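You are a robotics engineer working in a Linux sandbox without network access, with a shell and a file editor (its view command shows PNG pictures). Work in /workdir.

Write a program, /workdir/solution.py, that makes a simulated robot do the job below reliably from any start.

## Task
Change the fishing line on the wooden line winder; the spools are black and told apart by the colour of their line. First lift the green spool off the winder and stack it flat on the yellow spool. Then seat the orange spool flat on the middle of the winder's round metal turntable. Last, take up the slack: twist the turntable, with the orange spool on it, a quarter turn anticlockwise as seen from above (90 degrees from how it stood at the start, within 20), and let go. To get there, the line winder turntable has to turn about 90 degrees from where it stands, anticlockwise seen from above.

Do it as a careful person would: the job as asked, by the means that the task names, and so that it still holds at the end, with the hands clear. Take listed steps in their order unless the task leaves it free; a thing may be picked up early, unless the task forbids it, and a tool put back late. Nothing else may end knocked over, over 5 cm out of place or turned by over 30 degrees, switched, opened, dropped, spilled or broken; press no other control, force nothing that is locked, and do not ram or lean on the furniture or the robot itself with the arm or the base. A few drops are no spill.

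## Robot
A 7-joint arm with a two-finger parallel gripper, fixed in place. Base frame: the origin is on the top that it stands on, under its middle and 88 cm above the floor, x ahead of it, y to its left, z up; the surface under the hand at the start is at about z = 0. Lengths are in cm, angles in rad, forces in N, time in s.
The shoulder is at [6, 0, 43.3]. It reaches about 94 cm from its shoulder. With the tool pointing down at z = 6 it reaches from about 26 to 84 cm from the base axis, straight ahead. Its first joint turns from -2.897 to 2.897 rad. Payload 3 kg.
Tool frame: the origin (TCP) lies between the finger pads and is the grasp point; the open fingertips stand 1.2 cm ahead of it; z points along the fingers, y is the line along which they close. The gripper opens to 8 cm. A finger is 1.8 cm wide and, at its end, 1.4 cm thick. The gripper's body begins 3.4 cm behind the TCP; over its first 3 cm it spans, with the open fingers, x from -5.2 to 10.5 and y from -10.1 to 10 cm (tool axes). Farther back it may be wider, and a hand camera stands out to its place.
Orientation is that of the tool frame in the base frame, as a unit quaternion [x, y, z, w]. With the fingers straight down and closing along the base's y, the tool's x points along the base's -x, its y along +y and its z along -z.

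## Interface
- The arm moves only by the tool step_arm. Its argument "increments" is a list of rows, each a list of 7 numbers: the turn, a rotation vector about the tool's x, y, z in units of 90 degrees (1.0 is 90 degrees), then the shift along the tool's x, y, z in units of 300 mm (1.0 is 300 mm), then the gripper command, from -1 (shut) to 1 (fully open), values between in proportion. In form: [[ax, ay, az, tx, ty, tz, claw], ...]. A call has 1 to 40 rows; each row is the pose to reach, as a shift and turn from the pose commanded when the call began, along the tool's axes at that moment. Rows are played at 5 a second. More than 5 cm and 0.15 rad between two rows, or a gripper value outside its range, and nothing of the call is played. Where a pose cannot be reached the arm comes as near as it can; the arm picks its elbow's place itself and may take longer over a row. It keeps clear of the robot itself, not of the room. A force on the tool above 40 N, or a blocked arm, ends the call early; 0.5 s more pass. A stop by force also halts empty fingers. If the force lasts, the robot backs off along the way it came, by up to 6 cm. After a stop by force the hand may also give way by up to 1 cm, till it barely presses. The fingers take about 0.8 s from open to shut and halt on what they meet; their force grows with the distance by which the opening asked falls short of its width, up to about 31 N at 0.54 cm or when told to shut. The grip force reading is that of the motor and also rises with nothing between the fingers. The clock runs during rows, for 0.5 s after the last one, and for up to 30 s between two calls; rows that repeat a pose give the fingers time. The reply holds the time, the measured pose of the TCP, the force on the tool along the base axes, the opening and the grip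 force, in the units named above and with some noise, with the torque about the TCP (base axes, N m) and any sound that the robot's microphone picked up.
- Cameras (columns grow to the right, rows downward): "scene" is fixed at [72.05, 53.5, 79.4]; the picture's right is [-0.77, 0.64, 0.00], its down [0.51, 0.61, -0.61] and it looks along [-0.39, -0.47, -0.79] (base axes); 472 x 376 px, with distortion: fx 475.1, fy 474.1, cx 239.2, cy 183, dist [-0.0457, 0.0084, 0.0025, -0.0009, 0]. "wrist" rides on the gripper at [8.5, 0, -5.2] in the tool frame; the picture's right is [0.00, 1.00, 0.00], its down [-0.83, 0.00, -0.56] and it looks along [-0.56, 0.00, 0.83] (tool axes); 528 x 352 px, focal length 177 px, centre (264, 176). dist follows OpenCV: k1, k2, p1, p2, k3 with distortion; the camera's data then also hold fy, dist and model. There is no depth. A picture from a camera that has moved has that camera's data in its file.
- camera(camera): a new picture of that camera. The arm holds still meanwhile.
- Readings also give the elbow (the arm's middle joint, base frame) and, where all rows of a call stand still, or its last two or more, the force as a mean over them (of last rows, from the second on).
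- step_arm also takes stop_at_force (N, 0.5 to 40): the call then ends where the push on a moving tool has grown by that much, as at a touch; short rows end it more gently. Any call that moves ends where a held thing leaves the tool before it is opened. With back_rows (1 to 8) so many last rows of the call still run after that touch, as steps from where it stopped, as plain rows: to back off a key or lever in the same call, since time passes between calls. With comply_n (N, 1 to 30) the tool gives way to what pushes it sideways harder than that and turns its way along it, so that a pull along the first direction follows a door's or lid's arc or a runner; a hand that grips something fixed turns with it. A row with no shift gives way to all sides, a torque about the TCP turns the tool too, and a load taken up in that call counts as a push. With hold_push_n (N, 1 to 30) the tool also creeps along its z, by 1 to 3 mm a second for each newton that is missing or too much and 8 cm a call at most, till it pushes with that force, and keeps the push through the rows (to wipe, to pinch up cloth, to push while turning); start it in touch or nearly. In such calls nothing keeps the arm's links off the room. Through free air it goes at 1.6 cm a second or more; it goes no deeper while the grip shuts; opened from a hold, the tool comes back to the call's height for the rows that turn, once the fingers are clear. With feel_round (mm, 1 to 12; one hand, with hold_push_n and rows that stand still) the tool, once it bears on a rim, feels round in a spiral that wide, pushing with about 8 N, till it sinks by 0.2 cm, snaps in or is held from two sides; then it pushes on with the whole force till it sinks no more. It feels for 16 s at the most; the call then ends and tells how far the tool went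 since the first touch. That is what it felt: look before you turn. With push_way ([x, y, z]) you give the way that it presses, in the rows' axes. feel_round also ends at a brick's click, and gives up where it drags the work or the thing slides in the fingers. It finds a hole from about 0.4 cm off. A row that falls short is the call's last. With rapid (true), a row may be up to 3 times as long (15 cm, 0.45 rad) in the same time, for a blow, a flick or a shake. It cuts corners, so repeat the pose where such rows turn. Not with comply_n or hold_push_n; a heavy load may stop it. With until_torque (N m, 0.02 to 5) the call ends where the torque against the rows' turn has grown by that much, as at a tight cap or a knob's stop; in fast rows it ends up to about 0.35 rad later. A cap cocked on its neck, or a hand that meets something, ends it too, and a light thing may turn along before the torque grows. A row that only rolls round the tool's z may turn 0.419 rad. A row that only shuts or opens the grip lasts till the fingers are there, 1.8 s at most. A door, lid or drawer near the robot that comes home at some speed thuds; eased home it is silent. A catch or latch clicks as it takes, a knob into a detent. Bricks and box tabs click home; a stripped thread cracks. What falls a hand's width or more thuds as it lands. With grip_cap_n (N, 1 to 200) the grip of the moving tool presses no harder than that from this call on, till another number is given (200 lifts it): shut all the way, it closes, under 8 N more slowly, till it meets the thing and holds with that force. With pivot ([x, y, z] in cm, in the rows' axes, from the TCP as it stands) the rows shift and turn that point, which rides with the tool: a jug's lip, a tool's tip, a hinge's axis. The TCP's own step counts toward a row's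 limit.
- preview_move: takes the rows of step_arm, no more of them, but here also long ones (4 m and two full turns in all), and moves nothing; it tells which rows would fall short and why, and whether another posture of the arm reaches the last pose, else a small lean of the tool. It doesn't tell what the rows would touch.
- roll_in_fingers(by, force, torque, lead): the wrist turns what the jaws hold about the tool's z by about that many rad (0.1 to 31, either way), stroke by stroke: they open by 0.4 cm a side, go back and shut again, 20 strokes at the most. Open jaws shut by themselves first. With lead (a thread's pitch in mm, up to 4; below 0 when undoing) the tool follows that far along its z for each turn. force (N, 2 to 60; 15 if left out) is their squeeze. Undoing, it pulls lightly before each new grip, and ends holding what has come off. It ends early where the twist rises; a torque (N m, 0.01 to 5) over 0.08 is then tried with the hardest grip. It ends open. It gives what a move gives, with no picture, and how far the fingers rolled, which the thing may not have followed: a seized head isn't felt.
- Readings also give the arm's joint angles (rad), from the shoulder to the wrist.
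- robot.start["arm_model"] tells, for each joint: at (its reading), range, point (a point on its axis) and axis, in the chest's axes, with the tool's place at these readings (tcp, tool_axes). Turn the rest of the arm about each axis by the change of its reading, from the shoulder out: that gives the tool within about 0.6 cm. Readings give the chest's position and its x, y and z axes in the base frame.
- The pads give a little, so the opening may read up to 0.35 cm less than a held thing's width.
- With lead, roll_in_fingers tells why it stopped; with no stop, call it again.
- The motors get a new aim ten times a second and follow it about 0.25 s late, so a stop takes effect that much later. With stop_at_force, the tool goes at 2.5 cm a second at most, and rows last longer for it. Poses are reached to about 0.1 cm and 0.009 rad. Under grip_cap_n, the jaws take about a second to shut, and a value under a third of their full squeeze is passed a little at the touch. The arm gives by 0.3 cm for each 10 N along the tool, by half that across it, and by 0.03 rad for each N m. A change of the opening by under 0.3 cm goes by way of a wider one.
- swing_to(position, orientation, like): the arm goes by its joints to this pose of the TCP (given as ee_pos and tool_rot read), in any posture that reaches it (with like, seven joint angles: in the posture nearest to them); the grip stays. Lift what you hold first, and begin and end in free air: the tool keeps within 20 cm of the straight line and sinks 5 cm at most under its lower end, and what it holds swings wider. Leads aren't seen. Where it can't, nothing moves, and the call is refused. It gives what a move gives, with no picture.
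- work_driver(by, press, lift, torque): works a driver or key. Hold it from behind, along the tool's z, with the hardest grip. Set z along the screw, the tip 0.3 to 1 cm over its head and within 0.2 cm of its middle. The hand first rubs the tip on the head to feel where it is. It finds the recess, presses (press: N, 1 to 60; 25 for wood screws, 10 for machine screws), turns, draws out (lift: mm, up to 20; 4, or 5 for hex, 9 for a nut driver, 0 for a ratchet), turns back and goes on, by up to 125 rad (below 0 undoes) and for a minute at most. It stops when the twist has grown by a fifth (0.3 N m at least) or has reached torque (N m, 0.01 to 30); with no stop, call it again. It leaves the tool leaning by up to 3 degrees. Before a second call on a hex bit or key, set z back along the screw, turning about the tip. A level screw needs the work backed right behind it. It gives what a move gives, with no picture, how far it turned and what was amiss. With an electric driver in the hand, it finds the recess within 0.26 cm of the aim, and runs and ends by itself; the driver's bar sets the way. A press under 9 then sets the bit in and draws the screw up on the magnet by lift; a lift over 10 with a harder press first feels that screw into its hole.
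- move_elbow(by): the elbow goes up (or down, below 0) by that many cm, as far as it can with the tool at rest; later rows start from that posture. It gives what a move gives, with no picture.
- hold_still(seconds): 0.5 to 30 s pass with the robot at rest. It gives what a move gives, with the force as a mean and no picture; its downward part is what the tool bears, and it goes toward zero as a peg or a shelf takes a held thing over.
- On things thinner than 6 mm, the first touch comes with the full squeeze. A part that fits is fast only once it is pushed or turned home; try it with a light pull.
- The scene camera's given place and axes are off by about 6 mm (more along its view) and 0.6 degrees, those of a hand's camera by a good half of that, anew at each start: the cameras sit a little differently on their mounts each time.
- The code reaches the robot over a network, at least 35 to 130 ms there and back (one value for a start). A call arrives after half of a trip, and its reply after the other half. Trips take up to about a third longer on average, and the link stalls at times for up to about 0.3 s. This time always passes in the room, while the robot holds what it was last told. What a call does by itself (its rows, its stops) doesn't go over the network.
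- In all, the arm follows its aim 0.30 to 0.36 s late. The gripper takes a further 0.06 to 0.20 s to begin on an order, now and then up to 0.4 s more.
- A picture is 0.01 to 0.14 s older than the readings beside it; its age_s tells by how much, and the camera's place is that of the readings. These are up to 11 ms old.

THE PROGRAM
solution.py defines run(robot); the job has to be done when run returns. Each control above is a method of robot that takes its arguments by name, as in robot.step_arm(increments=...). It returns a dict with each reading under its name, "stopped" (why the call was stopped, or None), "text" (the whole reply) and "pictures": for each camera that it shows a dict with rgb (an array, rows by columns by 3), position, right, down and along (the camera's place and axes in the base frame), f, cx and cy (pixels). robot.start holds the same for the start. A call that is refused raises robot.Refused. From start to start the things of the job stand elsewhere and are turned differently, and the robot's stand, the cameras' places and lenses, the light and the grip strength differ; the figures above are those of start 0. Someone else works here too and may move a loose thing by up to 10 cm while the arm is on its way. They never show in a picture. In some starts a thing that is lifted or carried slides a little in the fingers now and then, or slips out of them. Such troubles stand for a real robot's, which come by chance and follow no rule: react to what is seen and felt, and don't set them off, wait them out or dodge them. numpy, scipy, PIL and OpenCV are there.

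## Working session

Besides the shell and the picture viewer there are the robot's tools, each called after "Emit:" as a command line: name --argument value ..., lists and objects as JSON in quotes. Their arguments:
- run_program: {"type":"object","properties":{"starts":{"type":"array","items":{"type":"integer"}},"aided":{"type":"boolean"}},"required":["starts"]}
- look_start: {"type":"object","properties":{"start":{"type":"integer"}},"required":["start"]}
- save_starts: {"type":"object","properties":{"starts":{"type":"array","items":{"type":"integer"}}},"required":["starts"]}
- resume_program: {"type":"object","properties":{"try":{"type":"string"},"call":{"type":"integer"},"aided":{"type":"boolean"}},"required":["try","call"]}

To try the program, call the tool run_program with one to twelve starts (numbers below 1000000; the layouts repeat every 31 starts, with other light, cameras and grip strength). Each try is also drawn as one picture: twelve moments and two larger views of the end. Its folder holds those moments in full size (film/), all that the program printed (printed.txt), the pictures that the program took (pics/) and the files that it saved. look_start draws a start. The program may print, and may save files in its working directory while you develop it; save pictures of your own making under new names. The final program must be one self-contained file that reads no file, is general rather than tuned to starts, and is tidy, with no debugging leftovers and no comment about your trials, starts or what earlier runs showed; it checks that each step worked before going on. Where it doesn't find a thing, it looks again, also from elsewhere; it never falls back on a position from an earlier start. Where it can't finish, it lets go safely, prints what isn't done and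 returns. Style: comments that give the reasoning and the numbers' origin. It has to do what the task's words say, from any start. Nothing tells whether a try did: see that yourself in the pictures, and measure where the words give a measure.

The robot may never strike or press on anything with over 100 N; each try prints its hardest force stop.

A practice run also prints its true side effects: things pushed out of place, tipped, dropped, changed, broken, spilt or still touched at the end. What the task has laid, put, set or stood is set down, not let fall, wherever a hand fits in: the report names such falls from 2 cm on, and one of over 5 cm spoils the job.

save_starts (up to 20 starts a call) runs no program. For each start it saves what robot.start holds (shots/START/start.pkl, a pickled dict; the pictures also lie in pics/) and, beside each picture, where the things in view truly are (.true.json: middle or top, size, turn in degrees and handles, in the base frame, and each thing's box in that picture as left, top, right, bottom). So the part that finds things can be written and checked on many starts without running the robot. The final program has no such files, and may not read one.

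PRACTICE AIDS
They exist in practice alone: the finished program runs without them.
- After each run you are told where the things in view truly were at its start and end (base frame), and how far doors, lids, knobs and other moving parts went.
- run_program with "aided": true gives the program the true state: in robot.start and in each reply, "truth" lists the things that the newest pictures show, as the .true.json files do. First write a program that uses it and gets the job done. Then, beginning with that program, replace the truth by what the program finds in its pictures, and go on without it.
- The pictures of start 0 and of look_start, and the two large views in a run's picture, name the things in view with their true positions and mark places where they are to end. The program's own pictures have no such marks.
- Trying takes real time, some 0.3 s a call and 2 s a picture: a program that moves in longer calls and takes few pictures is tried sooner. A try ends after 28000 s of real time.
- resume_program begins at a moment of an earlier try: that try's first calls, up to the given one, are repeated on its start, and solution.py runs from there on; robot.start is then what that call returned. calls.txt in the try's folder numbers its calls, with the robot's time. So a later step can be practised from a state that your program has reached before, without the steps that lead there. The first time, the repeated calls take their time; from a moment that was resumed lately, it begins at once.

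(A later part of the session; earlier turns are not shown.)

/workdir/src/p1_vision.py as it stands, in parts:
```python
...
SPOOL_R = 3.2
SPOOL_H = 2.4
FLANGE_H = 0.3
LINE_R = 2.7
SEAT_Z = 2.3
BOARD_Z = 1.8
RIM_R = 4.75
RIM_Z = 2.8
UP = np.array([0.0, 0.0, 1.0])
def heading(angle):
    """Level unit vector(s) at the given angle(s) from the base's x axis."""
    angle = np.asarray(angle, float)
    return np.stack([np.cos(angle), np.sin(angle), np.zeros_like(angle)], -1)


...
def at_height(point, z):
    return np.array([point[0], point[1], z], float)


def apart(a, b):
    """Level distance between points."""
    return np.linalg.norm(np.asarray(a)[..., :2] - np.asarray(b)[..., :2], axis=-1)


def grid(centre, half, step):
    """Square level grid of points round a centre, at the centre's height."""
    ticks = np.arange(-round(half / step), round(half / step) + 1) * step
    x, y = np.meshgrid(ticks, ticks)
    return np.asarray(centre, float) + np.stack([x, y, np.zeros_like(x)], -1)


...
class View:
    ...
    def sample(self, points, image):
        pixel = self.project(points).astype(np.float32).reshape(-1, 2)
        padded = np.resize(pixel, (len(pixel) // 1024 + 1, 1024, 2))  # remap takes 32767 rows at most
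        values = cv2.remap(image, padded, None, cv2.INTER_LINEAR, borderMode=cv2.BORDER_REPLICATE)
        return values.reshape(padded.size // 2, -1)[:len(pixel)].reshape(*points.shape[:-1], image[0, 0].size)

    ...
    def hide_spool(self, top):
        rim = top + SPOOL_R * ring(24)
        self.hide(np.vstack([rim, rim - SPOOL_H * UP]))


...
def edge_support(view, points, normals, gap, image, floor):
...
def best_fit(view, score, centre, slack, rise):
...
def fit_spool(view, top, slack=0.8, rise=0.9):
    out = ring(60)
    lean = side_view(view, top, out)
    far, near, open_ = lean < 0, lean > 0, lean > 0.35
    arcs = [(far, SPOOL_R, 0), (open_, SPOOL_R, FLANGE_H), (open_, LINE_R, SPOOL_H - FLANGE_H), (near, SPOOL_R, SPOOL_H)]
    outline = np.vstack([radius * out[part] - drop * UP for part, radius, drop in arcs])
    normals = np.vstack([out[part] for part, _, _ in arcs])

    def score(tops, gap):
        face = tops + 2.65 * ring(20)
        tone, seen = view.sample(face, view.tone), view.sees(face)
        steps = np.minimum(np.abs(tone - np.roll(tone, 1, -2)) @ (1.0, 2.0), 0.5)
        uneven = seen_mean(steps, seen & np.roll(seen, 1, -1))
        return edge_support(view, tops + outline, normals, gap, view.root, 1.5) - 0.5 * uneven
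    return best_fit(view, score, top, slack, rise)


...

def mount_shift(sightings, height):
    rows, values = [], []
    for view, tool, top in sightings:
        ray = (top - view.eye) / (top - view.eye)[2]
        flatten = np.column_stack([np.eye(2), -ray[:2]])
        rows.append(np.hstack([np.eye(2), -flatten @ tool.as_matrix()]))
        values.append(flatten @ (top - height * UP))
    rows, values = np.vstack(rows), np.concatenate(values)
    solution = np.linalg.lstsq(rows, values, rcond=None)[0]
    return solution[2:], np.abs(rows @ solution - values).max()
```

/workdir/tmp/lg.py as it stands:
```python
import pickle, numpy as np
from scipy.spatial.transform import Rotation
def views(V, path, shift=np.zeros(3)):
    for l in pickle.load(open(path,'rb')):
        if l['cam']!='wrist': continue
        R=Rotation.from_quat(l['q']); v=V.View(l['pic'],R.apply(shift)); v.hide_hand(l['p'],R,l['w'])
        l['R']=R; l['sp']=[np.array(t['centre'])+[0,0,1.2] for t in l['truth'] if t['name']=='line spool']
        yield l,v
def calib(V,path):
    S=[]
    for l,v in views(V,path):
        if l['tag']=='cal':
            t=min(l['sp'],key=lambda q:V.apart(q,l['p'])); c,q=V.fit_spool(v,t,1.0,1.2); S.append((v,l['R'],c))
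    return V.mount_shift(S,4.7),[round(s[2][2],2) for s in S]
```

```bash
cd /workdir; python3 - <<'E'
s=open('src/p1_vision.py').read()
s=s.replace("""    arcs = [(far, SPOOL_R, 0), (open_, SPOOL_R, FLANGE_H), (open_, LINE_R, SPOOL_H - FLANGE_H), (near, SPOOL_R, SPOOL_H)]
""","""    edge = SPOOL_R - BLEED * np.linalg.norm(view.eye - top) / view.focal[0]
    arcs = [(far, edge, 0), (open_, edge, FLANGE_H), (open_, LINE_R, SPOOL_H - FLANGE_H), (near, edge, SPOOL_H)]
""").replace("LINE_R = 2.7","LINE_R = 2.7\nBLEED = 0.8")
open('src/p1_vision.py','w').write(s)
E
cat > tmp/a.py <<'E'
import sys,time,colorsys; sys.path+=['tmp','src']
import p1_vision as V; from p1_vision import *; from lg import *
np.set_printoptions(precision=2,suppress=True,linewidth=200)
for V.BLEED,V.FLANGE_H in ((0.8,.3),(0.8,.2),(1.2,.25)):
 print('--',V.BLEED,V.FLANGE_H)
 for s in (1,14,25,35):
  (e,res),zs=calib(V,f'runs/008_start{s}/log.pkl'); o=[]
  for l,v in views(V,f'runs/008_start{s}/log.pkl',e):
    if l['tag'] in('st0','g7','gopen','yup','o14','o5'):
        t=min(l['sp'],key=lambda q:apart(q,l['p'])-.1*q[2]); c,q=fit_spool(v,t); ray=(v.eye-c)/(v.eye-c)[2]
        d=l['R'].inv().apply(c+(t[2]-c[2])*ray-t); o.append(f"{d[0]*10:.0f},{d[1]*10:.0f},{10*(c[2]-t[2]):.0f}")
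  print(s,e,round(res,2),' '.join(o))
E
time python3 tmp/a.py
```

```text
-- 0.8 0.3
1 [-0.34  0.18  0.04] 0.03 -0,0,-4 -0,2,-1 2,0,-4 2,0,-3 -1,-0,-3 -1,-1,-5 -0,1,-0 0,1,-2
14 [-0.12  0.02 -0.48] 0.02 0,1,-5 0,-0,-4 0,-0,-4 1,0,-4 -0,1,-4 -0,1,-7 0,-1,-3 0,-0,-3
25 [-0.44  0.03  0.28] 0.06 -1,-0,-6 2,1,-8 1,-0,-6 3,0,-5 -0,1,-6 0,-0,-7 1,1,-6 0,-2,-4
35 [0.09 0.28 0.09] 0.02 -1,0,-2 1,2,-3 1,0,-1 1,-0,-1 -1,0,-1 -2,0,-2 1,1,-1 0,2,-0
-- 0.8 0.2
1 [-0.38  0.17  0.09] 0.03 -1,0,-5 -1,1,-2 2,-0,-5 3,-0,-4 -1,-1,-5 -1,-1,-6 -0,1,-1 -0,1,-3
14 [-0.1   0.02 -0.5 ] 0.02 0,1,-4 0,-1,-3 -0,-0,-4 1,-0,-3 0,1,-4 -0,1,-6 0,-1,-2 1,-0,-3
25 [-0.35 -0.04  0.18] 0.04 -1,-1,-4 2,1,-7 1,-1,-5 2,-0,-4 -1,0,-5 -0,-1,-7 2,1,-4 0,-1,-4
35 [0.15 0.28 0.  ] 0.03 -1,0,0 1,2,-2 1,0,-0 0,-0,0 -2,0,-1 -2,0,-1 2,1,-0 -0,2,-0
-- 1.2 0.25
1 [-0.37  0.19  0.09] 0.03 -1,0,-3 -0,2,-0 2,-0,-4 3,0,-3 -1,-0,-3 -2,-1,-4 -0,1,1 1,2,-3
14 [-0.12  0.02 -0.45] 0.01 0,1,-2 0,-1,-2 0,-0,-4 1,-0,-4 0,1,-3 -0,1,-5 0,-1,-0 1,-0,-3
25 [-0.4  -0.03  0.25] 0.03 -1,-1,-3 2,1,-6 1,-1,-5 3,-0,-4 -0,0,-5 -0,-1,-7 2,0,-3 1,-2,-4
35 [ 0.17  0.28 -0.  ] 0.03 -1,0,1 1,2,-0 1,0,0 0,-0,0 -1,1,0 -2,1,0 2,1,2 0,2,1
real	0m9.234s
user	0m8.643s
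sys	0m0.793s
```

```bash
cd /workdir; python3 - <<'E'
s=open('src/p1_vision.py').read()
s=s[:s.index('def mount_shift')].replace("BLEED = 0.8","BLEED = 1.0").replace("FLANGE_H = 0.3","FLANGE_H = 0.25")
s+='''def mount_shift(sightings, height):
    rows = np.vstack([np.hstack([np.eye(3)[:, :2], -tool.as_matrix()]) for tool, _ in sightings])
    values = np.concatenate([top - height * UP for _, top in sightings])
    solution = np.linalg.lstsq(rows, values, rcond=None)[0]
    return solution[2:], np.abs(rows @ solution - values).max()
'''
open('src/p1_vision.py','w').write(s)
s=open('tmp/lg.py').read().replace("S.append((v,l['R'],c))","S.append((l['R'],c))").replace("s[2][2]","s[1][2]")
open('tmp/lg.py','w').write(s)
E
cat > tmp/a.py <<'E'
import sys,time,colorsys; sys.path+=['tmp','src']
import p1_vision as V; from p1_vision import *; from lg import *
ims=[]
for s,want in ((1,[('cal',1),('tw',0),('tw',3),('end',0)]),(14,[('cal',1),('cal',2),('tside',0),('tover',0)])):
  (e,res),zs=calib(V,f'runs/008_start{s}/log.pkl'); cnt={}
  for l,v in views(V,f'runs/008_start{s}/log.pkl',e):
    k=cnt[l['tag']]=cnt.get(l['tag'],-1)+1
    if (l['tag'],k) in want:
        seat=[t for t in l['truth'] if 'seat' in t['name']][0]; T=np.array(seat['top']); a=np.radians(seat['yaw'])
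        g=grid(at_height(T,2.5),6,.03); im=v.sample(g,v.rgb); im=((im/255)**.6*255).astype(np.uint8)
        for r in (4.2,4.8):
            for p in r*heading(a+np.arange(12)*np.pi/6): cv2.circle(im,(int(round(200+p[0]/.03)),int(round(200+p[1]/.03))),2,(255,0,0),-1)
        ims.append(im[::-1])
cv2.imwrite('tmp/m.png',np.vstack([np.hstack(ims[:4]),np.hstack(ims[4:])])[...,::-1])
E
python3 tmp/a.py
```

```text
(no output)
```

View /workdir/tmp/m.png

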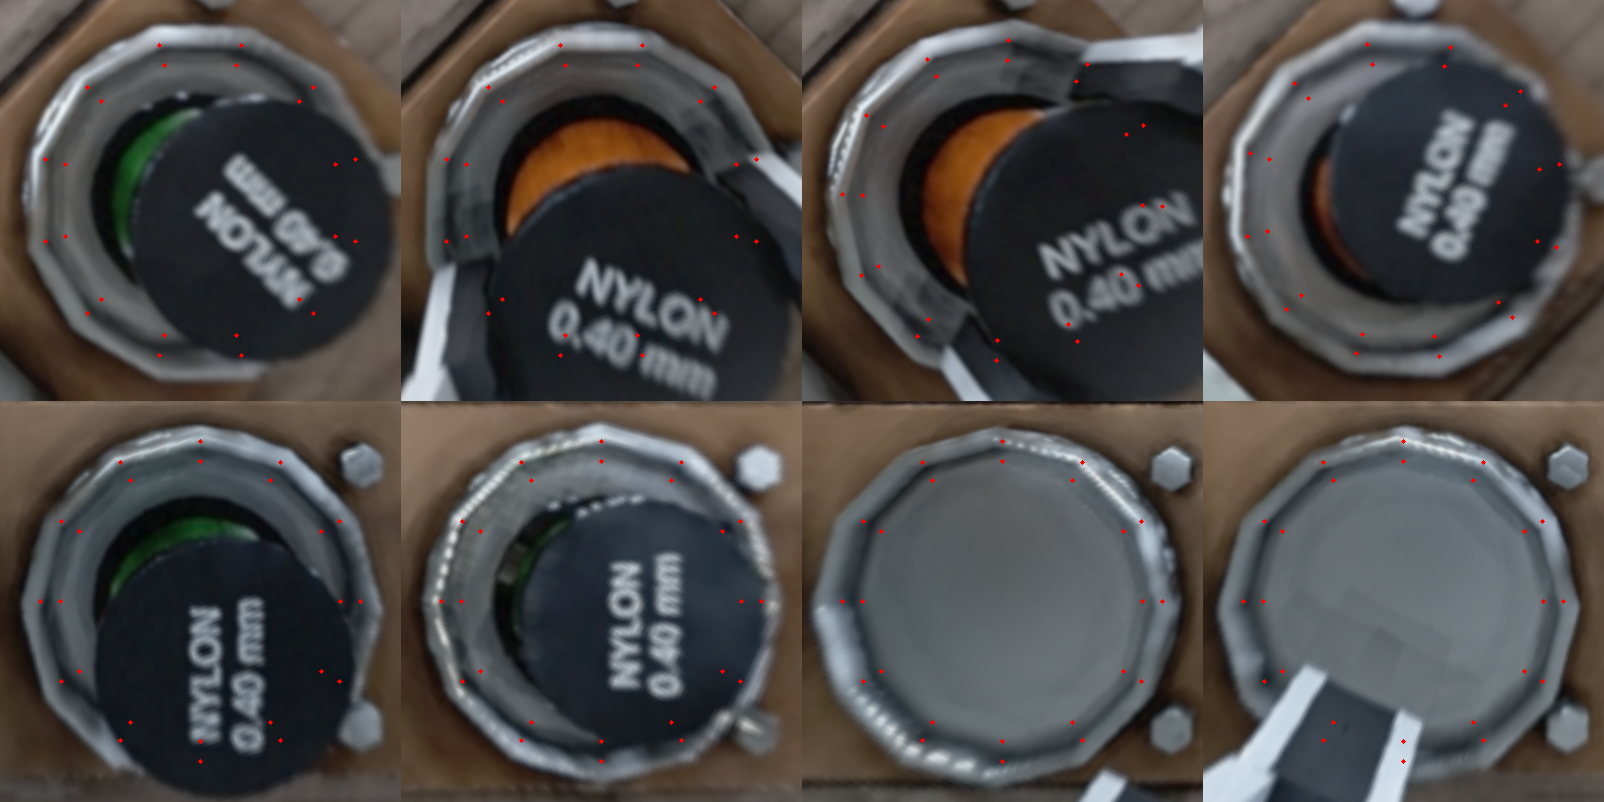

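```bash
cd /workdir; python3 - <<'E'
s=open('src/p1_vision.py').read()
s=s.replace("RIM_R = 4.75\nRIM_Z = 2.8","RIM_R = 5.0\nRIM_TUBE = 0.28\nRIM_Z = 2.8\nRIM_PITCH = np.pi / 6")
s+='''

def fit_rim(view, seat, slack):
    middle = at_height(seat, RIM_Z - RIM_TUBE)
    image = view.tone * np.float32((0.25, 1.0))
    along = np.tile(np.linspace(-0.4, 0.4, 7), 12)[:, None]
    best = []
    for phase in np.arange(30) * RIM_PITCH / 30:
        normals = np.repeat(heading(phase + RIM_PITCH * (np.arange(12) + 0.5)), 7, 0)
        wire = RIM_R * (np.cos(RIM_PITCH / 2) * normals + 2 * np.sin(RIM_PITCH / 2) * along * np.cross(UP, normals))
        ray = middle + wire - view.eye
        outline = wire + RIM_TUBE * np.hypot(1, (ray * normals).sum(-1) / ray[:, 2])[:, None] * normals
        centre, support = best_fit(view, lambda c, gap: edge_support(view, c + outline, normals, gap, image, 0.25), middle, slack, 0)
        best.append((support, phase, centre))
    support, phase, centre = max(best, key=lambda b: b[0])
    return at_height(centre, SEAT_Z), phase, support, support - min(b[0] for b in best)
'''
open('src/p1_vision.py','w').write(s)
E
cat > tmp/a.py <<'E'
import sys,time,colorsys; sys.path+=['tmp','src']
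import p1_vision as V; from p1_vision import *; from lg import *
for s in (1,14,25,35):
  (e,res),zs=calib(V,f'runs/008_start{s}/log.pkl'); o=[]
  for l,v in views(V,f'runs/008_start{s}/log.pkl',e):
    if l['tag'] in ('cal','g7','gopen','glift','tside','tover','tw','twopen','end'):
        seat=[t for t in l['truth'] if 'seat' in t['name']][0]; T=np.array(seat['top']); a=np.radians(seat['yaw'])
        now=[t['now'] for t in l['truth'] if 'turntable' in t['name']][0]
        if l['w']>5 and l['w']<7: v.hide_spool(l['p']+.4*UP)
        else:
            for t in l['sp']:
                if apart(t,T)<2: v.hide_spool(t)
        c,ph,q,dq=fit_rim(v,T+[.5,.3,0],1.0); d=l['R'].inv().apply(c-T)*10
        if not o: a0=seat['yaw']-now
        o.append(f"{l['tag']} {d[0]:.0f},{d[1]:.0f} {(np.degrees(ph)-a0-now+15)%30-15:.0f}d {q:.2f}/{dq:.2f}")
  print(s,' | '.join(o))
E
time python3 tmp/a.py
```

```text
1 cal 2,-1 0d 0.45/0.10 | cal 3,0 -2d 0.45/0.07 | cal 0,-3 1d 0.41/0.08 | cal 2,-0 0d 0.42/0.06 | g7 3,0 -4d 0.45/0.09 | gopen 3,-0 0d 0.52/0.08 | glift 3,-0 -1d 0.44/0.06 | tside -1,-3 -0d 0.42/0.14 | tover 2,-0 -0d 0.47/0.07 | tw 2,-0 0d 0.51/0.09 | tw 3,0 1d 0.50/0.09 | tw 3,0 -4d 0.49/0.09 | tw 3,1 -5d 0.47/0.09 | tw 3,0 1d 0.44/0.08 | tw 3,1 0d 0.42/0.08 | tw 2,1 -4d 0.40/0.09 | twopen 2,1 -2d 0.39/0.06 | end 2,1 -0d 0.40/0.07 | end -0,-2 -0d 0.44/0.13
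14 cal 1,0 0d 0.46/0.10 | cal 1,0 -3d 0.43/0.09 | cal 1,-0 -1d 0.45/0.08 | cal 2,-0 1d 0.44/0.08 | g7 1,0 0d 0.46/0.09 | gopen 1,-0 0d 0.50/0.10 | glift 1,0 1d 0.45/0.09 | tside -3,-1 -2d 0.40/0.12 | tover 1,-0 -4d 0.39/0.08 | tw 1,0 1d 0.38/0.06 | tw 1,0 2d 0.38/0.08 | tw 1,0 0d 0.39/0.09 | tw 1,0 -0d 0.37/0.06
25 cal 3,1 0d 0.41/0.05 | cal 2,2 -1d 0.40/0.05 | cal 0,-3 -1d 0.43/0.12 | cal 4,-1 0d 0.40/0.05 | g7 3,0 -3d 0.42/0.07 | gopen 2,0 8d 0.47/0.03 | glift 2,0 -4d 0.42/0.06 | tside -3,-5 0d 0.37/0.11 | tover -5,-2 0d 0.36/0.05 | tw -6,-3 0d 0.34/0.04 | tw -4,-4 0d 0.35/0.06 | tw -6,-3 0d 0.34/0.04
35 cal 2,-1 1d 0.53/0.11 | cal 2,-0 -1d 0.50/0.12 | cal 1,0 1d 0.43/0.10 | cal 2,-0 -2d 0.49/0.07 | g7 2,-0 0d 0.49/0.10 | gopen 2,-1 -1d 0.52/0.11 | glift 2,-0 -1d 0.53/0.11 | tside -1,-2 0d 0.45/0.13 | tover 2,-1 0d 0.43/0.08 | tw 2,-1 -2d 0.39/0.07 | tw 2,-1 -0d 0.40/0.08 | tw 2,-1 -0d 0.38/0.06
real	0m10.293s
user	0m10.235s
sys	0m0.154s
```

```bash
cd /workdir; ls; ls src tmp runs; cat src/p1_vision.py
```

```text
pics
runs
shots
solution.py
src
start0
tmp
runs:
003_start0
004_start14
008_start1
008_start14
008_start25
008_start35

src:
p1_vision.py

tmp:
a.py
base.py
cam.py
data.py
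lg.py
m.png
m2.png
mont.py
sheet.py
sheet0.png
sheet12.png
sheet18.png
sheet24.png
sheet30.png
sheet6.png
import cv2
import numpy as np
from scipy.ndimage import gaussian_filter1d, maximum_filter
from scipy.spatial.transform import Rotation

SPOOL_R = 3.2
SPOOL_H = 2.4
FLANGE_H = 0.25
LINE_R = 2.7
BLEED = 1.0
SEAT_Z = 2.3
BOARD_Z = 1.8
RIM_R = 5.0
RIM_TUBE = 0.28
RIM_Z = 2.8
RIM_PITCH = np.pi / 6
UP = np.array([0.0, 0.0, 1.0])


def heading(angle):
    """Level unit vector(s) at the given angle(s) from the base's x axis."""
    angle = np.asarray(angle, float)
    return np.stack([np.cos(angle), np.sin(angle), np.zeros_like(angle)], -1)


def ring(count):
    return heading(np.arange(count) * 2 * np.pi / count)


def at_height(point, z):
    return np.array([point[0], point[1], z], float)


def apart(a, b):
    """Level distance between points."""
    return np.linalg.norm(np.asarray(a)[..., :2] - np.asarray(b)[..., :2], axis=-1)


def grid(centre, half, step):
    """Square level grid of points round a centre, at the centre's height."""
    ticks = np.arange(-round(half / step), round(half / step) + 1) * step
    x, y = np.meshgrid(ticks, ticks)
    return np.asarray(centre, float) + np.stack([x, y, np.zeros_like(x)], -1)


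def corners(xs, ys, zs):
    return np.array([(x, y, z) for x in xs for y in ys for z in zs], float)


class View:
    def __init__(self, picture, shift=(0.0, 0.0, 0.0)):
        self.eye = np.asarray(picture["position"], float) + shift
        left, _, right = np.linalg.svd([picture["right"], picture["down"], picture["along"]])
        self.axes = left @ right
        self.focal = np.array([picture["f"], picture.get("fy", picture["f"])])
        self.centre = np.array([picture["cx"], picture["cy"]])
        self.dist = np.asarray(picture.get("dist", np.zeros(5)), float)
        self.rgb = cv2.GaussianBlur(np.asarray(picture["rgb"], np.float32), (0, 0), 0.7)
        log = np.log(self.rgb + 12.0)
        self.tone = np.dstack([log.mean(-1), log[..., 0] - log[..., 2]])
        self.root = np.sqrt(self.rgb)
        self.clear = np.zeros(self.rgb.shape[:2], np.uint8)
        self.clear[2:-2, 2:-2] = 1

    def project(self, points):
        q = (points - self.eye) @ self.axes.T
        depth = np.maximum(q[..., 2], 1e-3)
        x, y = np.clip(q[..., 0] / depth, -2, 2), np.clip(q[..., 1] / depth, -2, 2)
        if self.dist.any():
            k1, k2, p1, p2, k3 = self.dist
            r2 = x * x + y * y
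            k = 1 + r2 * (k1 + r2 * (k2 + r2 * k3))
            x, y = (x * k + 2 * p1 * x * y + p2 * (r2 + 2 * x * x),
                    y * k + 2 * p2 * x * y + p1 * (r2 + 2 * y * y))
        return np.stack([x, y], -1) * self.focal + self.centre

    def sample(self, points, image):
        pixel = self.project(points).astype(np.float32).reshape(-1, 2)
        padded = np.resize(pixel, (len(pixel) // 1024 + 1, 1024, 2))  # remap takes 32767 rows at most
        values = cv2.remap(image, padded, None, cv2.INTER_LINEAR, borderMode=cv2.BORDER_REPLICATE)
        return values.reshape(padded.size // 2, -1)[:len(pixel)].reshape(*points.shape[:-1], image[0, 0].size)

    def sees(self, points):
        return self.sample(points, self.clear)[..., 0] > 0

    def hide(self, points):
        hull = cv2.convexHull(np.round(self.project(points)).astype(np.int32))
        cv2.fillConvexPoly(self.clear, hull, 0)
        cv2.polylines(self.clear, [hull], True, 0, 5)

    def hide_hand(self, tcp, tool, width):
        self.hide(tcp + tool.apply(corners((0, 3.0), (-10, 10), (-3.4,))))
        self.clear[int(self.project(tcp + tool.apply((3.0, 0, -3.4)))[1]):] = 0
        for side in (-1, 1):
            inner = width / 2
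            finger = np.vstack([corners((-0.9, 0.9), (inner, inner + 1.4), (1.2, -0.8)),
                                corners((-1.1, 1.1), (inner + 0.5, inner + 2.6), (-3.4,))])
            self.hide(tcp + tool.apply(finger * (1, side, 1)))

    def hide_spool(self, top):
        rim = top + SPOOL_R * ring(24)
        self.hide(np.vstack([rim, rim - SPOOL_H * UP]))


def seen_mean(values, seen):
    return (values * seen).sum(-1) / np.maximum(seen.sum(-1), 1)


def spool_likeness(view, tops):
    tops = tops[..., None, :]
    out = ring(16)
    far = ((tops - view.eye) * out).sum(-1, keepdims=True) > 0
    inner, outer = tops + 2.65 * out, tops + 3.9 * out - np.where(far, 0, SPOOL_H) * UP
    inside, outside = view.sample(inner, view.tone), view.sample(outer, view.tone)
    on_top, beside = view.sees(inner), view.sees(outer)
    both = on_top & beside
    edge = seen_mean(np.clip((outside - inside) @ (1.0, 2.0), -0.6, 0.6), both) / 0.6
    uneven = seen_mean(np.abs(inside - np.roll(inside, 1, -2)) @ (1.0, 2.0), on_top & np.roll(on_top, 1, -1))
    label = view.sample(tops + np.vstack([0.4 * ring(4), 0.9 * ring(8), 1.4 * ring(12)]), view.tone)
    lettering = label[..., 0].mean(-1) - seen_mean(inside[..., 0], on_top)
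    return np.minimum(edge - uneven, 0.1 + 2 * lettering) * (both.sum(-1) >= 9) + 0.1 * np.minimum(lettering, 1)


def spool_candidates(view, centre, half, heights, least):
    found = []
    for z in heights:
        tops = grid(at_height(centre, z), half, 0.5)
        open_ = view.sees(tops) & (apart(tops, (0, 0)) < 88)
        score = np.zeros(open_.shape)
        score[open_] = spool_likeness(view, tops[open_])
        peaks = (score == maximum_filter(score, 9)) & (score > least)
        found += zip(score[peaks], tops[peaks])
    kept = []
    for score, top in sorted(found, key=lambda item: -item[0]):
        if all(apart(top, other) > 4.5 for _, other in kept):
            kept.append((score, top))
    return kept


def edge_support(view, points, normals, gap, image, floor):
    def change(way):
        return np.linalg.norm(view.sample(points + gap * way, image) - view.sample(points - gap * way, image), axis=-1)
    across, along = change(normals), change(np.cross(UP, normals))
    seen = view.sees(points)
    support = seen_mean((across - along) / (across + along + floor), seen)
    return support * np.minimum(seen.mean(-1) / 0.35, 1)


def best_fit(view, score, centre, slack, rise):
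    ray = (view.eye - centre) / (view.eye - centre)[2]
    pixel = np.linalg.norm(view.eye - centre) / view.focal[0]
    step, lifts = 0.2, np.arange(-rise, rise + 0.01, 0.3)
    for _ in range(3):
        tries = (grid(centre, slack, step).reshape(-1, 1, 3) + lifts[:, None] * ray).reshape(-1, 1, 3)
        scores = score(tries, max(0.75 * step, 1.2 * pixel))
        centre = tries[scores.argmax(), 0]
        slack, step, lifts = step, step / 3, np.linspace(-2, 2, 7) * step if rise else lifts
    return centre, scores.max()


def side_view(view, top, out):
    to_eye = view.eye - top
    return (out @ to_eye - SPOOL_R) / to_eye[2]


def fit_spool(view, top, slack=0.8, rise=0.9):
    out = ring(60)
    lean = side_view(view, top, out)
    far, near, open_ = lean < 0, lean > 0, lean > 0.35
    edge = SPOOL_R - BLEED * np.linalg.norm(view.eye - top) / view.focal[0]
    arcs = [(far, edge, 0), (open_, edge, FLANGE_H), (open_, LINE_R, SPOOL_H - FLANGE_H), (near, edge, SPOOL_H)]
    outline = np.vstack([radius * out[part] - drop * UP for part, radius, drop in arcs])
    normals = np.vstack([out[part] for part, _, _ in arcs])

    def score(tops, gap):
        face = tops + 2.65 * ring(20)
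        tone, seen = view.sample(face, view.tone), view.sees(face)
        steps = np.minimum(np.abs(tone - np.roll(tone, 1, -2)) @ (1.0, 2.0), 0.5)
        uneven = seen_mean(steps, seen & np.roll(seen, 1, -1))
        return edge_support(view, tops + outline, normals, gap, view.root, 1.5) - 0.5 * uneven
    return best_fit(view, score, top, slack, rise)


def line_colour(view, top):
    out = ring(90)
    lean = side_view(view, top, out)
    out, lean = out[lean > 0.38], lean[lean > 0.38, None]
    hidden = FLANGE_H + (SPOOL_R - LINE_R) / lean
    line = top + LINE_R * out - (hidden + SPOOL_H - FLANGE_H) / 2 * UP
    flange = top + 3.05 * out - (SPOOL_H - FLANGE_H) * UP
    seen = view.sees(line) & view.sees(flange)
    if seen.sum() < 5:
        return None
    return np.median(view.sample(line[seen], view.rgb), 0), np.median(view.sample(flange[seen], view.rgb), 0)


def mount_shift(sightings, height):
    rows = np.vstack([np.hstack([np.eye(3)[:, :2], -tool.as_matrix()]) for tool, _ in sightings])
    values = np.concatenate([top - height * UP for _, top in sightings])
    solution = np.linalg.lstsq(rows, values, rcond=None)[0]
    return solution[2:], np.abs(rows @ solution - values).max()


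def fit_rim(view, seat, slack):
    middle = at_height(seat, RIM_Z - RIM_TUBE)
    image = view.tone * np.float32((0.25, 1.0))
    along = np.tile(np.linspace(-0.4, 0.4, 7), 12)[:, None]
    best = []
    for phase in np.arange(30) * RIM_PITCH / 30:
        normals = np.repeat(heading(phase + RIM_PITCH * (np.arange(12) + 0.5)), 7, 0)
        wire = RIM_R * (np.cos(RIM_PITCH / 2) * normals + 2 * np.sin(RIM_PITCH / 2) * along * np.cross(UP, normals))
        ray = middle + wire - view.eye
        outline = wire + RIM_TUBE * np.hypot(1, (ray * normals).sum(-1) / ray[:, 2])[:, None] * normals
        centre, support = best_fit(view, lambda c, gap: edge_support(view, c + outline, normals, gap, image, 0.25), middle, slack, 0)
        best.append((support, phase, centre))
    support, phase, centre = max(best, key=lambda b: b[0])
    return at_height(centre, SEAT_Z), phase, support, support - min(b[0] for b in best)
```

```bash
cd /workdir; cat tmp/base.py; echo ------; cat tmp/lg.py; echo -----; cat tmp/data.py; echo -----; sed -n '/^def job/,$p' solution.py
```

```text
import numpy as np, pickle, time
from scipy.spatial.transform import Rotation as Rot

DOWN = Rot.from_quat([0, 1, 0, 0])
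def down(cam_dir):
    return Rot.from_euler('z', cam_dir - np.pi) * DOWN
def hd(a): return np.array([np.cos(a), np.sin(a), 0])

class Arm:
    def __init__(s, robot):
        s.r = robot; s.last = robot.start; s.grip = 1.0; s.log = []; s.phi = np.pi; s.truth = {}
    @property
    def p(s): return np.array(s.last['ee_pos'], float)
    @property
    def R(s): return Rot.from_quat(s.last['tool_rot'])
    def move(s, p=None, phi=None, step=3.0, turn=0.13, hold=1, grip=None, **kw):
        if grip is not None: s.grip = grip
        p0, R0 = s.p, s.R
        p1 = p0 if p is None else np.asarray(p, float)
        f1 = s.phi if phi is None else phi
        n = int(max(1, np.ceil(np.linalg.norm(p1 - p0) / step), np.ceil(abs(f1 - s.phi) / turn)))
        if n + hold > 40:
            s.move((p0 + p1) / 2, (f1 + s.phi) / 2, step, turn, 0, **kw); return s.move(p1, f1, step, turn, hold, **kw)
        rows = [list((R0.inv() * down(s.phi + (f1 - s.phi) * k / n)).as_rotvec() / (np.pi / 2)) + list(R0.inv().apply((p1 - p0) * k / n) / 30) + [s.grip] for k in range(1, n + 1)]
        rows += [rows[-1]] * hold
        s.phi = f1
        s.last = s.r.step_arm(increments=[[float(x) for x in r] for r in rows], **kw)
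        l = s.last
        print('move', np.round(p1, 2), 'err', np.round(s.p - p1, 2), np.round((down(f1).inv() * s.R).as_rotvec(), 3), l['stopped'], 'F', l['ft_force'], 'T', l['torque'], 'w', l['gripper_width'], 'j7', l['joint angles'][6], 't', l['time_s'], [k for k in l if k not in ('stopped','text','time_s','ee_pos','tool_rot','ft_force','torque','gripper_width','gripper_force','joint angles','elbow','chest position','chest axes','pictures','truth','joints allow a turn about the tool\'s z of')])
        return l
    def snap(s, tag='', cam='wrist'):
        r = s.r.camera(camera=cam)
        s.log.append(dict(tag=tag, cam=cam, pic=r['pictures'][cam], truth=r.get('truth'), p=s.p, q=s.last['tool_rot'], w=s.last['gripper_width']))
        return r
    def save(s):
        pickle.dump(s.log, open('log.pkl', 'wb'))
------
import pickle, numpy as np
from scipy.spatial.transform import Rotation
def views(V, path, shift=np.zeros(3)):
    for l in pickle.load(open(path,'rb')):
        if l['cam']!='wrist': continue
        R=Rotation.from_quat(l['q']); v=V.View(l['pic'],R.apply(shift)); v.hide_hand(l['p'],R,l['w'])
        l['R']=R; l['sp']=[np.array(t['centre'])+[0,0,1.2] for t in l['truth'] if t['name']=='line spool']
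        yield l,v
def calib(V,path):
    S=[]
    for l,v in views(V,path):
        if l['tag']=='cal':
            t=min(l['sp'],key=lambda q:V.apart(q,l['p'])); c,q=V.fit_spool(v,t,1.0,1.2); S.append((l['R'],c))
    return V.mount_shift(S,4.7),[round(s[1][2],2) for s in S]
-----
import pickle, json, glob, numpy as np
def starts():
    for s in sorted(int(p.split('/')[1]) for p in glob.glob('shots/*')):
        d=pickle.load(open(f'shots/{s}/start.pkl','rb'))
        t=json.load(open(f'shots/{s}/pics/000_scene.true.json'))['things']
        sp=[np.array(x['centre']) for x in t if x['name']=='line spool']
        seat=[x for x in t if 'seat' in x['name']][0]
        yield s,d,sp,np.array(seat['top']),np.radians(seat['yaw'])
-----
def job(robot, a):
    th = robot.start['truth']
    sp = [np.array(t['centre']) for t in th if t['name'] == 'line spool'][:3]
    seat = [t for t in th if 'seat' in t['name']][0]
    T = np.array(seat['top']); ua = np.radians(seat['yaw']) % (2 * np.pi)
    u = hd(ua); w = hd(ua + np.pi / 2); Z = np.array([0, 0, 1.])
    def at(p, z): return np.array([p[0], p[1], z])
    def near(r, p):
        c = [np.array(t['centre']) for t in r['truth'] if t['name'] == 'line spool']
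        return min(c, key=lambda q: np.linalg.norm(q - p))
    def ph(p, rel): return np.arctan2(p[1], p[0] - 6) + np.radians(rel)
    mid = np.mean(sp, 0)
    a.move(at(mid, max(a.p[2], 24))); a.move(at(mid, 24), ph(mid, 180)); a.snap('survey'); a.snap('scene', 'scene')
    a.move(None, ph(mid, 110)); a.snap('survey')
    for k in (1, 2):
        p = sp[k]; rel = 330 if k == 1 else 180
        f = ph(p, rel); q = at(p, 14) + 4 * hd(f)
        a.move(q, f); r = a.snap('st0'); a.move(q + 2 * hd(f + np.pi / 2)); a.snap('st1'); a.move(q + 2 * hd(f)); r = a.snap('st2')
        sp[k] = near(r, p)
    a.move(at(T - 12 * w, 14), ua - np.pi / 2)
    G = sp[0]
    for d, z in ((-115, 12), (-70, 8), (-25, 12), (-70, 15)):
        a.move(at(G, z), ua + np.radians(d)); r = a.snap('cal')
    G = near(r, G)
    a.move(at(G, 7), ua - np.pi / 2); a.snap('g7')
    a.move(at(G, 4.6), step=1, stop_at_force=6)
    a.move(at(G, 3.3), step=.1, stop_at_force=3); print('RIM TOUCH', a.p)
    a.move(at(G, 4.3)); a.snap('gopen')
    a.move(grip=-1, hold=2); a.snap('gshut')
    a.move(at(G, 6.8), step=1.5); a.snap('glift')
    Y = sp[1]; f = ph(Y, 330); out = hd(ph(Y, 0))
    a.move(at(T - 12 * w, 6.8), step=2); a.move(at(Y + 9 * out, 6.8), f, step=2); r = a.snap('ylook'); Y = near(r, Y)
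    a.move(at(Y + 6 * hd(f + np.pi / 2), 6.8), step=2); a.snap('yside')
    a.move(at(Y, 6.0), step=2); a.snap('yover')
    a.move(at(Y, 3.8), step=.2, stop_at_force=3); a.snap('ydown')
    a.move(grip=1, hold=2); a.snap('yopen')
    a.move(at(Y + out, 7.0)); a.snap('yup'); a.move(at(Y + 5 * out, 12.0)); r = a.snap('yup')
    O = sp[2]; f = ph(O, 180)
    a.move(at(O, 14), f); r = a.snap('o14'); O = near(r, O)
    a.move(at(O, 9), f); r = a.snap('o9'); O = near(r, O)
    a.move(at(O, 5), f); r = a.snap('o5'); O = near(r, O)
    a.move(at(O, 2.0), step=1, stop_at_force=6); a.move(grip=-1, hold=2); a.snap('oshut')
    a.move(at(O, 6.8), step=1.5); a.snap('olift')
    f = ua - np.radians(115)
    a.move(at(T - 7 * hd(f + np.pi / 2), 6.8), f, step=2); a.snap('tside')
    a.move(at(T, 6.5), f, step=2); a.snap('tover')
    a.move(at(T, 3.8), step=.2, stop_at_force=3); a.snap('tw')
    for k in range(1, 7):
        a.move(None, f + k * np.pi / 12, turn=0.06, hold_push_n=8); a.snap('tw')
    a.move(grip=1, hold=2); a.snap('twopen')
    a.move(at(T, 12)); a.snap('end'); a.move(at(T - 7 * hd(a.phi), 12)); a.snap('end')
```

```bash
cd /workdir; ls runs/008_start35 runs/008_start35/pics | head -80; cat tmp/mont.py; cat shots/0/pics/000_scene.true.json | head -120
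```

```text
runs/008_start35:
calls.txt
film
film.png
log.pkl
pics
printed.txt
solution.py

runs/008_start35/pics:
000_scene.json
000_scene.png
000_wrist.json
000_wrist.png
003_wrist.json
003_wrist.png
004_scene.json
004_scene.png
006_wrist.json
006_wrist.png
009_wrist.json
009_wrist.png
011_wrist.json
011_wrist.png
013_wrist.json
013_wrist.png
016_wrist.json
016_wrist.png
018_wrist.json
018_wrist.png
020_wrist.json
020_wrist.png
024_wrist.json
024_wrist.png
026_wrist.json
026_wrist.png
029_wrist.json
029_wrist.png
031_wrist.json
031_wrist.png
033_wrist.json
033_wrist.png
038_wrist.json
038_wrist.png
040_wrist.json
040_wrist.png
043_wrist.json
043_wrist.png
047_wrist.json
047_wrist.png
049_wrist.json
049_wrist.png
051_wrist.json
051_wrist.png
054_wrist.json
054_wrist.png
056_wrist.json
056_wrist.png
058_wrist.json
058_wrist.png
060_wrist.json
060_wrist.png
064_wrist.json
064_wrist.png
066_wrist.json
066_wrist.png
068_wrist.json
068_wrist.png
072_wrist.json
072_wrist.png
074_wrist.json
074_wrist.png
077_wrist.json
077_wrist.png
079_wrist.json
079_wrist.png
082_wrist.json
082_wrist.png
084_wrist.json
084_wrist.png
import sys, glob, cv2, numpy as np, os
# mont.py out cols scale files...
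out, cols, sc = sys.argv[1], int(sys.argv[2]), float(sys.argv[3])
ims=[]
for f in sys.argv[4:]:
    im=cv2.imread(f); im=cv2.resize(im,(int(528*sc),int(352*sc)),interpolation=cv2.INTER_CUBIC if sc>1 else cv2.INTER_AREA)
    cv2.putText(im,os.path.basename(f)[:-4],(3,im.shape[0]-5),0,0.5,(0,0,255),1); ims.append(im)
while len(ims)%cols: ims.append(ims[0]*0)
cv2.imwrite(out,np.vstack([np.hstack(ims[i:i+cols]) for i in range(0,len(ims),cols)]))
{"time_s": 0.0, "things": [{"name": "line spool", "centre": [60.8, 9.9, 3.5], "size": [6.4, 6.4, 2.4], "yaw": 135.0, "tilt": 0, "foot_top_z": [2.3, 4.7], "box": [116, 237, 154, 275]}, {"name": "line spool", "centre": [27.8, 23.5, 1.2], "size": [6.4, 6.4, 2.4], "yaw": 84.0, "tilt": 0, "foot_top_z": [0.0, 2.4], "box": [301, 196, 335, 229]}, {"name": "line spool", "centre": [48.4, 30.5, 1.2], "size": [6.4, 6.4, 2.4], "yaw": -154.0, "tilt": 0, "foot_top_z": [0.0, 2.4], "box": [244, 283, 281, 323]}, {"name": "line winder's spool seat", "top": [60.8, 9.9, 2.3], "size": [3.0, 3.0], "yaw": -135.0}, {"name": "line winder turntable", "centre": [60.8, 9.9, 2.1], "moves": "turns", "axis": [0.0, 0.0, 1.0], "pivot": [60.8, 9.9, 2.0], "now": -0.0, "shut_open": [0.0, 360.0], "box": [108, 233, 165, 286]}, {"name": "line winder crank", "centre": [43.9, -0.1, 14.0], "handles": [[40.7, 3.1, 18.5]], "moves": "turns", "axis": [0.71, -0.71, 0.0], "pivot": [43.4, 0.4, 13.0], "now": -0.0, "shut_open": [0.0, 360.0], "box": [152, 117, 208, 167]}, {"name": "lure drawer", "centre": [20.3, -30.2, 23.4], "handles": [[11.3, -21.2, 24.1]], "moves": "slides", "axis": [-0.71, 0.71, 0.0], "now": 0.0, "shut_open": [0.0, 17.0], "box": [199, -13, 237, 53]}, {"name": "spool drawer", "centre": [20.3, -30.2, 14.2], "handles": [[11.3, -21.2, 14.9]], "moves": "slides", "axis":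 [-0.71, 0.71, 0.0], "now": 0.0, "shut_open": [0.0, 17.0], "box": [202, -13, 242, 88]}]}
```

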